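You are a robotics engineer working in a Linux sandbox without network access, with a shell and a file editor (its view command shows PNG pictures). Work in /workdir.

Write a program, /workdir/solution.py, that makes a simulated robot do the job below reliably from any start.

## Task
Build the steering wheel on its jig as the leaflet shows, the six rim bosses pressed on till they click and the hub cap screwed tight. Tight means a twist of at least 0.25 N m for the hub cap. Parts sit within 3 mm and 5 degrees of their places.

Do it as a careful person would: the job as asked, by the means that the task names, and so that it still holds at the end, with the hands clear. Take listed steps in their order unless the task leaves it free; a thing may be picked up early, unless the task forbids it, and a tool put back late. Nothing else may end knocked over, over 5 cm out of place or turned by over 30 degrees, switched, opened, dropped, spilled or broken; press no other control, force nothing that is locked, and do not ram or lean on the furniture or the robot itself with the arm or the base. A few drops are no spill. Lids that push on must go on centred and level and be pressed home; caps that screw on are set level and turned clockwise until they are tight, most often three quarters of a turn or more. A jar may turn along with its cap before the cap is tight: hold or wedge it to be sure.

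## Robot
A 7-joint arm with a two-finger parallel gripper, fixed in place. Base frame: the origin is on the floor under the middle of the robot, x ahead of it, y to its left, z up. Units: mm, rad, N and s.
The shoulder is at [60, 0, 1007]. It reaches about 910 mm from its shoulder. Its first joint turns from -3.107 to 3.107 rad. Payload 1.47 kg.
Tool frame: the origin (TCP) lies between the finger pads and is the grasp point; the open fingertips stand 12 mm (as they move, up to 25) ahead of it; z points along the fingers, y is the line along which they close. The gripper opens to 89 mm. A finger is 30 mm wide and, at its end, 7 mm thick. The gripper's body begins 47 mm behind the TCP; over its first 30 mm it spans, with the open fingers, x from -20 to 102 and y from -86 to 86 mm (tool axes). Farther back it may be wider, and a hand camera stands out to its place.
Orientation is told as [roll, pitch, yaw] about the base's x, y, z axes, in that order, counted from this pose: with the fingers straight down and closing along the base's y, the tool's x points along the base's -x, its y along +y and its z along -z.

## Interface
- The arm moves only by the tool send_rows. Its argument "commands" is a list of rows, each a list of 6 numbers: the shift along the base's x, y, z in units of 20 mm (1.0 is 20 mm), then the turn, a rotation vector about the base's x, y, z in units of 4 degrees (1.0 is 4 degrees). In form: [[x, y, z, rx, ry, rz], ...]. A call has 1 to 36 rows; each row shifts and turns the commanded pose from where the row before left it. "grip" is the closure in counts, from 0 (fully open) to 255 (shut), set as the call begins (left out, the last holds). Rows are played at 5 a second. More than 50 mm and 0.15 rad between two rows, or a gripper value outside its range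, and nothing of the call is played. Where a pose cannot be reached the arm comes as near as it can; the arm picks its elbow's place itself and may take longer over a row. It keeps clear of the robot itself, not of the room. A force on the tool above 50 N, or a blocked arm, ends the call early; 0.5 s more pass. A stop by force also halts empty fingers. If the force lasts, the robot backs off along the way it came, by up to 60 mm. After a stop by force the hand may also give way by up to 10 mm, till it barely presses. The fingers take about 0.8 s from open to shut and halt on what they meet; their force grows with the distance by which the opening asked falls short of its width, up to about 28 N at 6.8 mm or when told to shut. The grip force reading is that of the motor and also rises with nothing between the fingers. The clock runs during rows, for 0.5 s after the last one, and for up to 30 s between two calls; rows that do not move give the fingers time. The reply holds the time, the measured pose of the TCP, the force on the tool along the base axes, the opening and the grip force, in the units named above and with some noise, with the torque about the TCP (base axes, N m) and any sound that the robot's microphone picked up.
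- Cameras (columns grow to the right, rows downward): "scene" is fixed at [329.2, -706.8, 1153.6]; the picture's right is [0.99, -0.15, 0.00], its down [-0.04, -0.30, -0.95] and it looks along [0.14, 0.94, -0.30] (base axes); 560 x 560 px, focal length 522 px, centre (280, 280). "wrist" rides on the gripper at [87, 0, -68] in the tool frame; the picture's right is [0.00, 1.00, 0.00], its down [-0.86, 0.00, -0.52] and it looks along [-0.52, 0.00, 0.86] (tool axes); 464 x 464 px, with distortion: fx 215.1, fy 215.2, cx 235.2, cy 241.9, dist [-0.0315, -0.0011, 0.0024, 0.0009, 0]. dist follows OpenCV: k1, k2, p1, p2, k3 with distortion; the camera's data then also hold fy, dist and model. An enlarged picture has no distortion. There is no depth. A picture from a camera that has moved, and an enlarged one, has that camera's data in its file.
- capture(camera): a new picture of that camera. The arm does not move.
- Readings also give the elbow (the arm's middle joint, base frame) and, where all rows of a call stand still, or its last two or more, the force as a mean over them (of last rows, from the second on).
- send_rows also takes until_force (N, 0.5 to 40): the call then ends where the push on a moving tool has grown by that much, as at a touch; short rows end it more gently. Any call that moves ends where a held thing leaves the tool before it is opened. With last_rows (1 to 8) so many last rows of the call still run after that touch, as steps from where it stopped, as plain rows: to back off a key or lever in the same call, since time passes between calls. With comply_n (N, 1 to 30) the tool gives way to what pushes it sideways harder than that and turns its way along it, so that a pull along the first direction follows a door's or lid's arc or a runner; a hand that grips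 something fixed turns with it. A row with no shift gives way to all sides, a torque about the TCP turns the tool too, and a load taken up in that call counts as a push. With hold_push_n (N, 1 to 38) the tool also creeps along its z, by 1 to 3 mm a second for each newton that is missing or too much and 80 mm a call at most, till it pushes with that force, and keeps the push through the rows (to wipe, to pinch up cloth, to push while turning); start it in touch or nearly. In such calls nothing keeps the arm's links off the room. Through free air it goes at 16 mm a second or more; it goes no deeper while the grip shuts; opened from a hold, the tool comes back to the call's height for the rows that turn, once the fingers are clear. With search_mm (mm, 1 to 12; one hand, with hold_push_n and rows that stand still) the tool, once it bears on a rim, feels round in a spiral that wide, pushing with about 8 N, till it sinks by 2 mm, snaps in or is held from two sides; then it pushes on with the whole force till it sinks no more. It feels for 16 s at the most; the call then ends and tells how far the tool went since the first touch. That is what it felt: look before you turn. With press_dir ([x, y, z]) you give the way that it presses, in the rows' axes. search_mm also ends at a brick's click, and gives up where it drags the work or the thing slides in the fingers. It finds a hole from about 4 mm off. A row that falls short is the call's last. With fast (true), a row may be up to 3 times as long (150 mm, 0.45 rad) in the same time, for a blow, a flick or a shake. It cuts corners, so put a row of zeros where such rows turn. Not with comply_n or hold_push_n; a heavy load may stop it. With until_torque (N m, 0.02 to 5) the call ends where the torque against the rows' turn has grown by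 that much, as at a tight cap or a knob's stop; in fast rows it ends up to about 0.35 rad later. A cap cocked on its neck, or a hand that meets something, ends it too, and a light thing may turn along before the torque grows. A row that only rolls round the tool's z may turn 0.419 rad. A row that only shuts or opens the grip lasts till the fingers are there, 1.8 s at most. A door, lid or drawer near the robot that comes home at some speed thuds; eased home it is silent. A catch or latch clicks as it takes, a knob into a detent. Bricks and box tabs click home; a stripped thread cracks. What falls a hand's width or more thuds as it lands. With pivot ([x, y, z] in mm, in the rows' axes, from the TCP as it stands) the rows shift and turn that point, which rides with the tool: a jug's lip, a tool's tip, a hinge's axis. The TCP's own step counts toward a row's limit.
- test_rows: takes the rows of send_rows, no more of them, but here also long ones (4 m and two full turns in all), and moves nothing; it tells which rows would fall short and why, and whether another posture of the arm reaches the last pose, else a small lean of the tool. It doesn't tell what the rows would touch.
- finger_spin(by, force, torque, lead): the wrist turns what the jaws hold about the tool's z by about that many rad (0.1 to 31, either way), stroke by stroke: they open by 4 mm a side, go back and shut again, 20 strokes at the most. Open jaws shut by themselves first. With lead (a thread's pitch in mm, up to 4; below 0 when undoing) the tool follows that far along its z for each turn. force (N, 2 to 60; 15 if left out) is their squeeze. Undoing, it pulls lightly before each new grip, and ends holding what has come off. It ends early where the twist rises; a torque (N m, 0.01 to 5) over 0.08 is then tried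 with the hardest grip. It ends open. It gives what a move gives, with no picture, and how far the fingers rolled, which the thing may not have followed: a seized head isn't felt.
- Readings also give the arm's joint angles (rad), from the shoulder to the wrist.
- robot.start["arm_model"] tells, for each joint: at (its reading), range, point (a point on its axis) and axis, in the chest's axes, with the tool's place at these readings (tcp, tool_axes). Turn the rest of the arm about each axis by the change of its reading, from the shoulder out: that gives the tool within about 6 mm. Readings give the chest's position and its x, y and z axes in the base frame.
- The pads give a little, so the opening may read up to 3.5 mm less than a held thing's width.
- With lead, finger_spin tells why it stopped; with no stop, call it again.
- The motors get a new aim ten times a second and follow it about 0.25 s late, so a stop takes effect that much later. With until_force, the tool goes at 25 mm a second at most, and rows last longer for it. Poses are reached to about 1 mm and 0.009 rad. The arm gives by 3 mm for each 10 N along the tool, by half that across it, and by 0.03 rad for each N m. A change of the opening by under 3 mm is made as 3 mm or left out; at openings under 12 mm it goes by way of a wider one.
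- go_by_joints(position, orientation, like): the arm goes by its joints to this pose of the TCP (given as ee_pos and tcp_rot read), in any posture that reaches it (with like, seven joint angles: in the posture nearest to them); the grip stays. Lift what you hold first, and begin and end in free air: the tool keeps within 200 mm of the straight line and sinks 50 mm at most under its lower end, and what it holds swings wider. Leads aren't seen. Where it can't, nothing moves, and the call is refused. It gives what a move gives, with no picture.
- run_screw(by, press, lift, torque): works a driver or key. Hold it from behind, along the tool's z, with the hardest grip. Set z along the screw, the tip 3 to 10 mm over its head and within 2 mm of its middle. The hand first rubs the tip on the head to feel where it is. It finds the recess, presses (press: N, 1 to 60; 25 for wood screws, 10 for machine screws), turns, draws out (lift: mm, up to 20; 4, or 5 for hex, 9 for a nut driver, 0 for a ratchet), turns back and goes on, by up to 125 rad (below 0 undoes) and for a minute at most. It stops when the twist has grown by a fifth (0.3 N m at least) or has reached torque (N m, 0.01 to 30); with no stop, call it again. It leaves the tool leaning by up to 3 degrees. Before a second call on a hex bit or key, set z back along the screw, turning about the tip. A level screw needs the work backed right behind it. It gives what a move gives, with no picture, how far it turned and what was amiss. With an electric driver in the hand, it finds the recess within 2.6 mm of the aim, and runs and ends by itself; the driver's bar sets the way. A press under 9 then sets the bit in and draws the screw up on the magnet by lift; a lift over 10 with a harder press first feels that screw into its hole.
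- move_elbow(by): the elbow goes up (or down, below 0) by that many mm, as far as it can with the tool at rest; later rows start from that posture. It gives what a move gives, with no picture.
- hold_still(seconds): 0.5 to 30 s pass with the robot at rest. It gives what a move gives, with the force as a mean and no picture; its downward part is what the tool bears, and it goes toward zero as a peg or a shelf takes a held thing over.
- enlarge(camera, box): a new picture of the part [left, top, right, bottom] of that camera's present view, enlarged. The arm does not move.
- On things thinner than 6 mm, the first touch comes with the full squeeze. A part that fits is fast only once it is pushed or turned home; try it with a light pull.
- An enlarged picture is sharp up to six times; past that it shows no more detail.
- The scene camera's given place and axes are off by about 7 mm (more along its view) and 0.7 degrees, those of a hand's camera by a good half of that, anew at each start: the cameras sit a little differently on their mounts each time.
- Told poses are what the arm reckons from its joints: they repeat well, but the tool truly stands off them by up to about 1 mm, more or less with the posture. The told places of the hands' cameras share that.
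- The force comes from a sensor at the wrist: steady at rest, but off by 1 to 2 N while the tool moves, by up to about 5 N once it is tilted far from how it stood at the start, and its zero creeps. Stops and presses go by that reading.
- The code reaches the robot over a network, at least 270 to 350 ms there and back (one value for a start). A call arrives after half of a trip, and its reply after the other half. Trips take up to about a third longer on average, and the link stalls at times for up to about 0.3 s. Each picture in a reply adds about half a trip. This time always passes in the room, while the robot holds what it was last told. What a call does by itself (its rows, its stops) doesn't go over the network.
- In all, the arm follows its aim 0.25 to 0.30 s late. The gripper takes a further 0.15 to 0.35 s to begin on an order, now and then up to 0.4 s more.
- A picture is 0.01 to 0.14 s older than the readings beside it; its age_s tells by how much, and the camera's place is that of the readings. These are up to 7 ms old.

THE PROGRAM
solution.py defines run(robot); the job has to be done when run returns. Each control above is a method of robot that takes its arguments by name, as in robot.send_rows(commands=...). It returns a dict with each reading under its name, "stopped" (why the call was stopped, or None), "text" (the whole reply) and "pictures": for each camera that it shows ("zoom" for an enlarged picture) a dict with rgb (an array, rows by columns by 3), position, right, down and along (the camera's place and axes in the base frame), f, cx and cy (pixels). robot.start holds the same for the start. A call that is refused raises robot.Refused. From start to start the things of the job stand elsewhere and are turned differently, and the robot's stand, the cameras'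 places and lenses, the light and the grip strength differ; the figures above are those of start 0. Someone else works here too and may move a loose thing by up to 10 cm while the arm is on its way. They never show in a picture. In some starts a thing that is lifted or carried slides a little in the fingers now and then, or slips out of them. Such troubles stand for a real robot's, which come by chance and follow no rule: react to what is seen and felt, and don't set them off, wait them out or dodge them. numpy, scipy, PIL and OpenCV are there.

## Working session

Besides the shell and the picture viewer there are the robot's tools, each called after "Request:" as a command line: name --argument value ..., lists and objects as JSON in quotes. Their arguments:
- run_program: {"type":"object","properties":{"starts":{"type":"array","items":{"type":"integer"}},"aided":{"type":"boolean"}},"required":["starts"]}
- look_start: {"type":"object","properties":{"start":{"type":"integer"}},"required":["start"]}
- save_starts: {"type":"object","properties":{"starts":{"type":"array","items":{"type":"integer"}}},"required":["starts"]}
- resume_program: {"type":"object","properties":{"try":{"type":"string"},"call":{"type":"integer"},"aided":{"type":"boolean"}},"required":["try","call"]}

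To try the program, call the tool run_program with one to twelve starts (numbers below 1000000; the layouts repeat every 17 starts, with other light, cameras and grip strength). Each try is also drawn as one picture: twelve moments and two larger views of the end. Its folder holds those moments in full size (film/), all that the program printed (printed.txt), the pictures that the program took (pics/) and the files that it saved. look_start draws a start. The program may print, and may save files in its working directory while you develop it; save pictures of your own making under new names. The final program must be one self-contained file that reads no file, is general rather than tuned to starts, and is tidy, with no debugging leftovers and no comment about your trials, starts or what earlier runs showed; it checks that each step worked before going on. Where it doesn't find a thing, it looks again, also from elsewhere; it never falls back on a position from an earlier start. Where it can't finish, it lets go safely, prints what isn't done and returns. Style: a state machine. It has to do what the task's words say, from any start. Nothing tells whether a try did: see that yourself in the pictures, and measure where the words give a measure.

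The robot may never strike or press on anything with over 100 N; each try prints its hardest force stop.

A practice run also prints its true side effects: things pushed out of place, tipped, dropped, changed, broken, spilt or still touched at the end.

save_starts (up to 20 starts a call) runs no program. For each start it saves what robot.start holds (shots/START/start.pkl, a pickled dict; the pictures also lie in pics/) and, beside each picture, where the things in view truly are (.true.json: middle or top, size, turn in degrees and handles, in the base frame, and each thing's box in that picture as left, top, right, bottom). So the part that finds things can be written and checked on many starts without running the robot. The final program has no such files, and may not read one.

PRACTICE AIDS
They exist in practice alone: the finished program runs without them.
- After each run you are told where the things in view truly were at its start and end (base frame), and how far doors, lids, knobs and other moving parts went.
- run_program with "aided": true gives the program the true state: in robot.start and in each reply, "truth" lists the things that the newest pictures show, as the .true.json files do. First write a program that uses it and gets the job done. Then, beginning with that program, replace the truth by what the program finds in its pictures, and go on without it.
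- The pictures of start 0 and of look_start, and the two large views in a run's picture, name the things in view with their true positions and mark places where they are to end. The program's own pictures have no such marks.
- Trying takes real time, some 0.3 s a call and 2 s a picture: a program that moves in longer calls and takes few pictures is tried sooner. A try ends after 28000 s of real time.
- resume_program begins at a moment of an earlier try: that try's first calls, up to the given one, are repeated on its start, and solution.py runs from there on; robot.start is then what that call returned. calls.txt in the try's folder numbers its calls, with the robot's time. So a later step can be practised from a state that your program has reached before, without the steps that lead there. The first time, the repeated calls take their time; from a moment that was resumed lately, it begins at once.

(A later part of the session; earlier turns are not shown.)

View /tmp/m2.jpg

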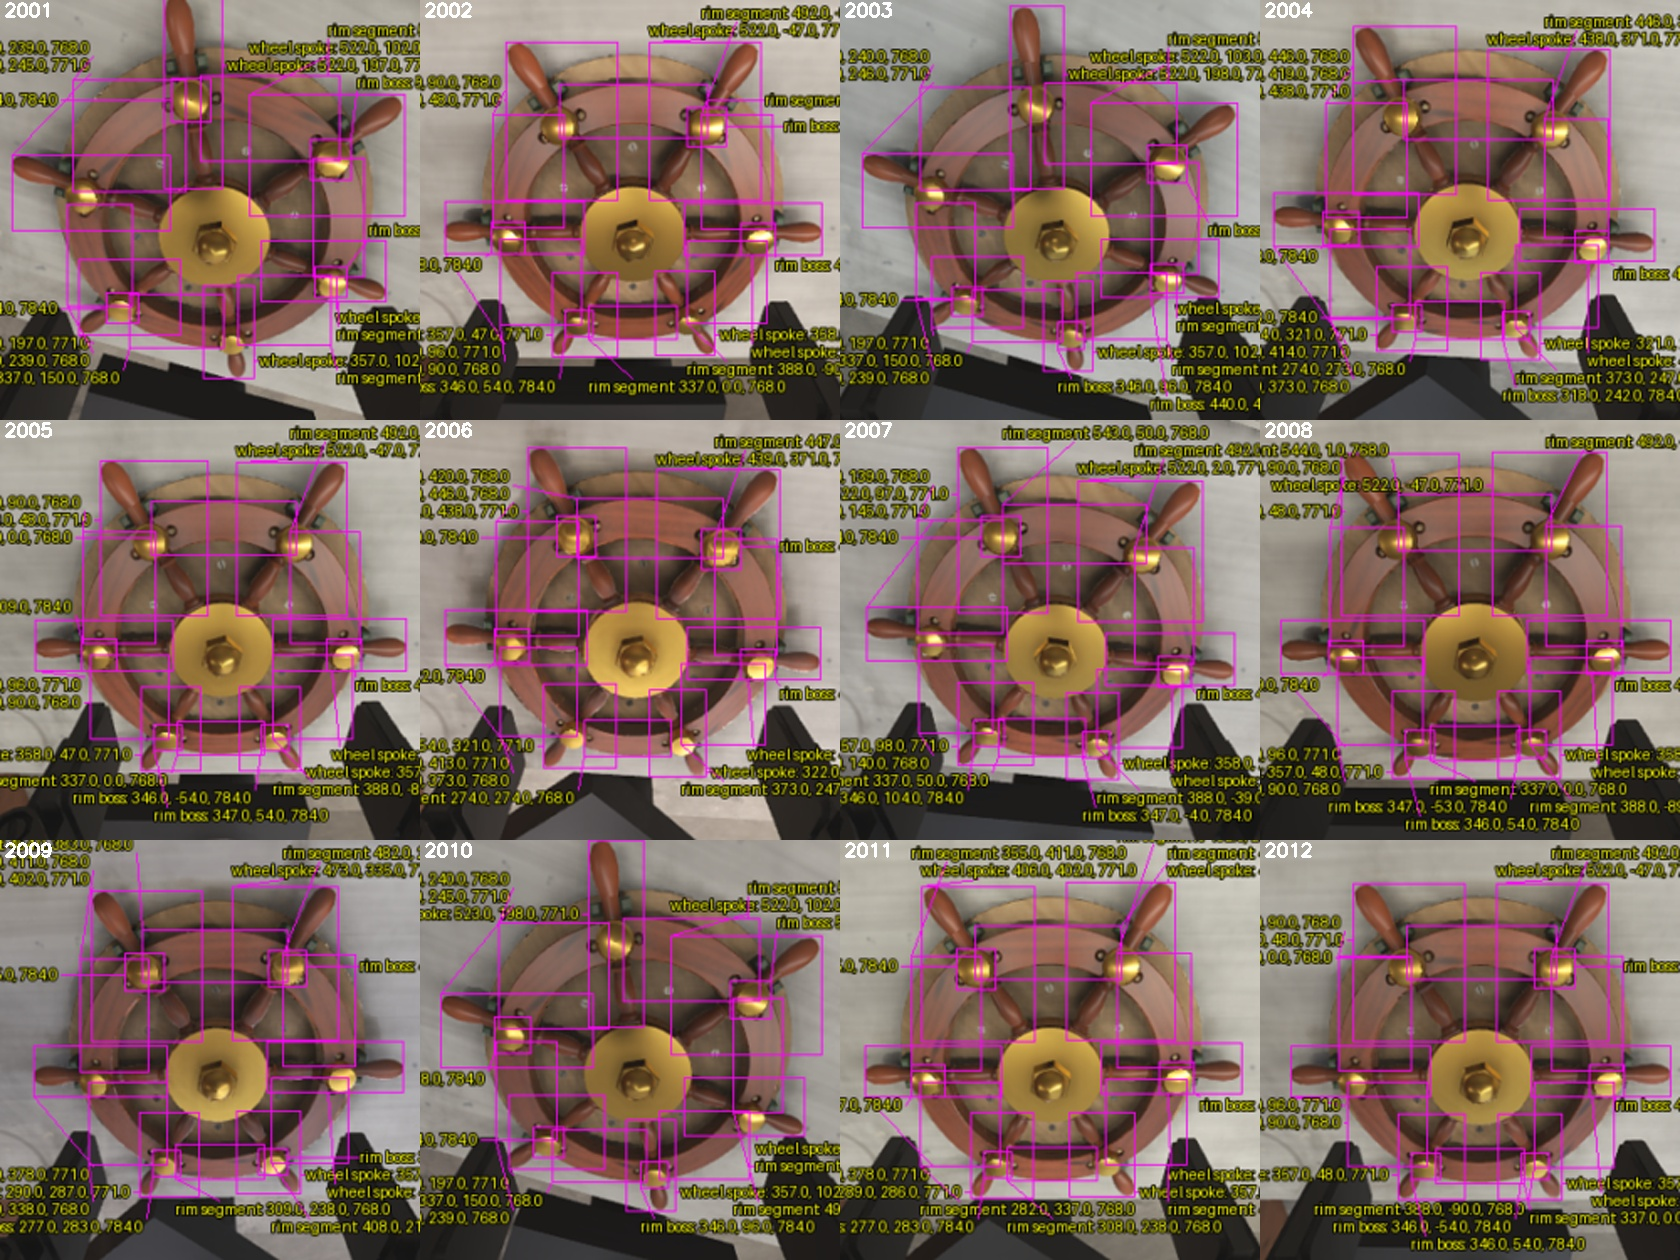

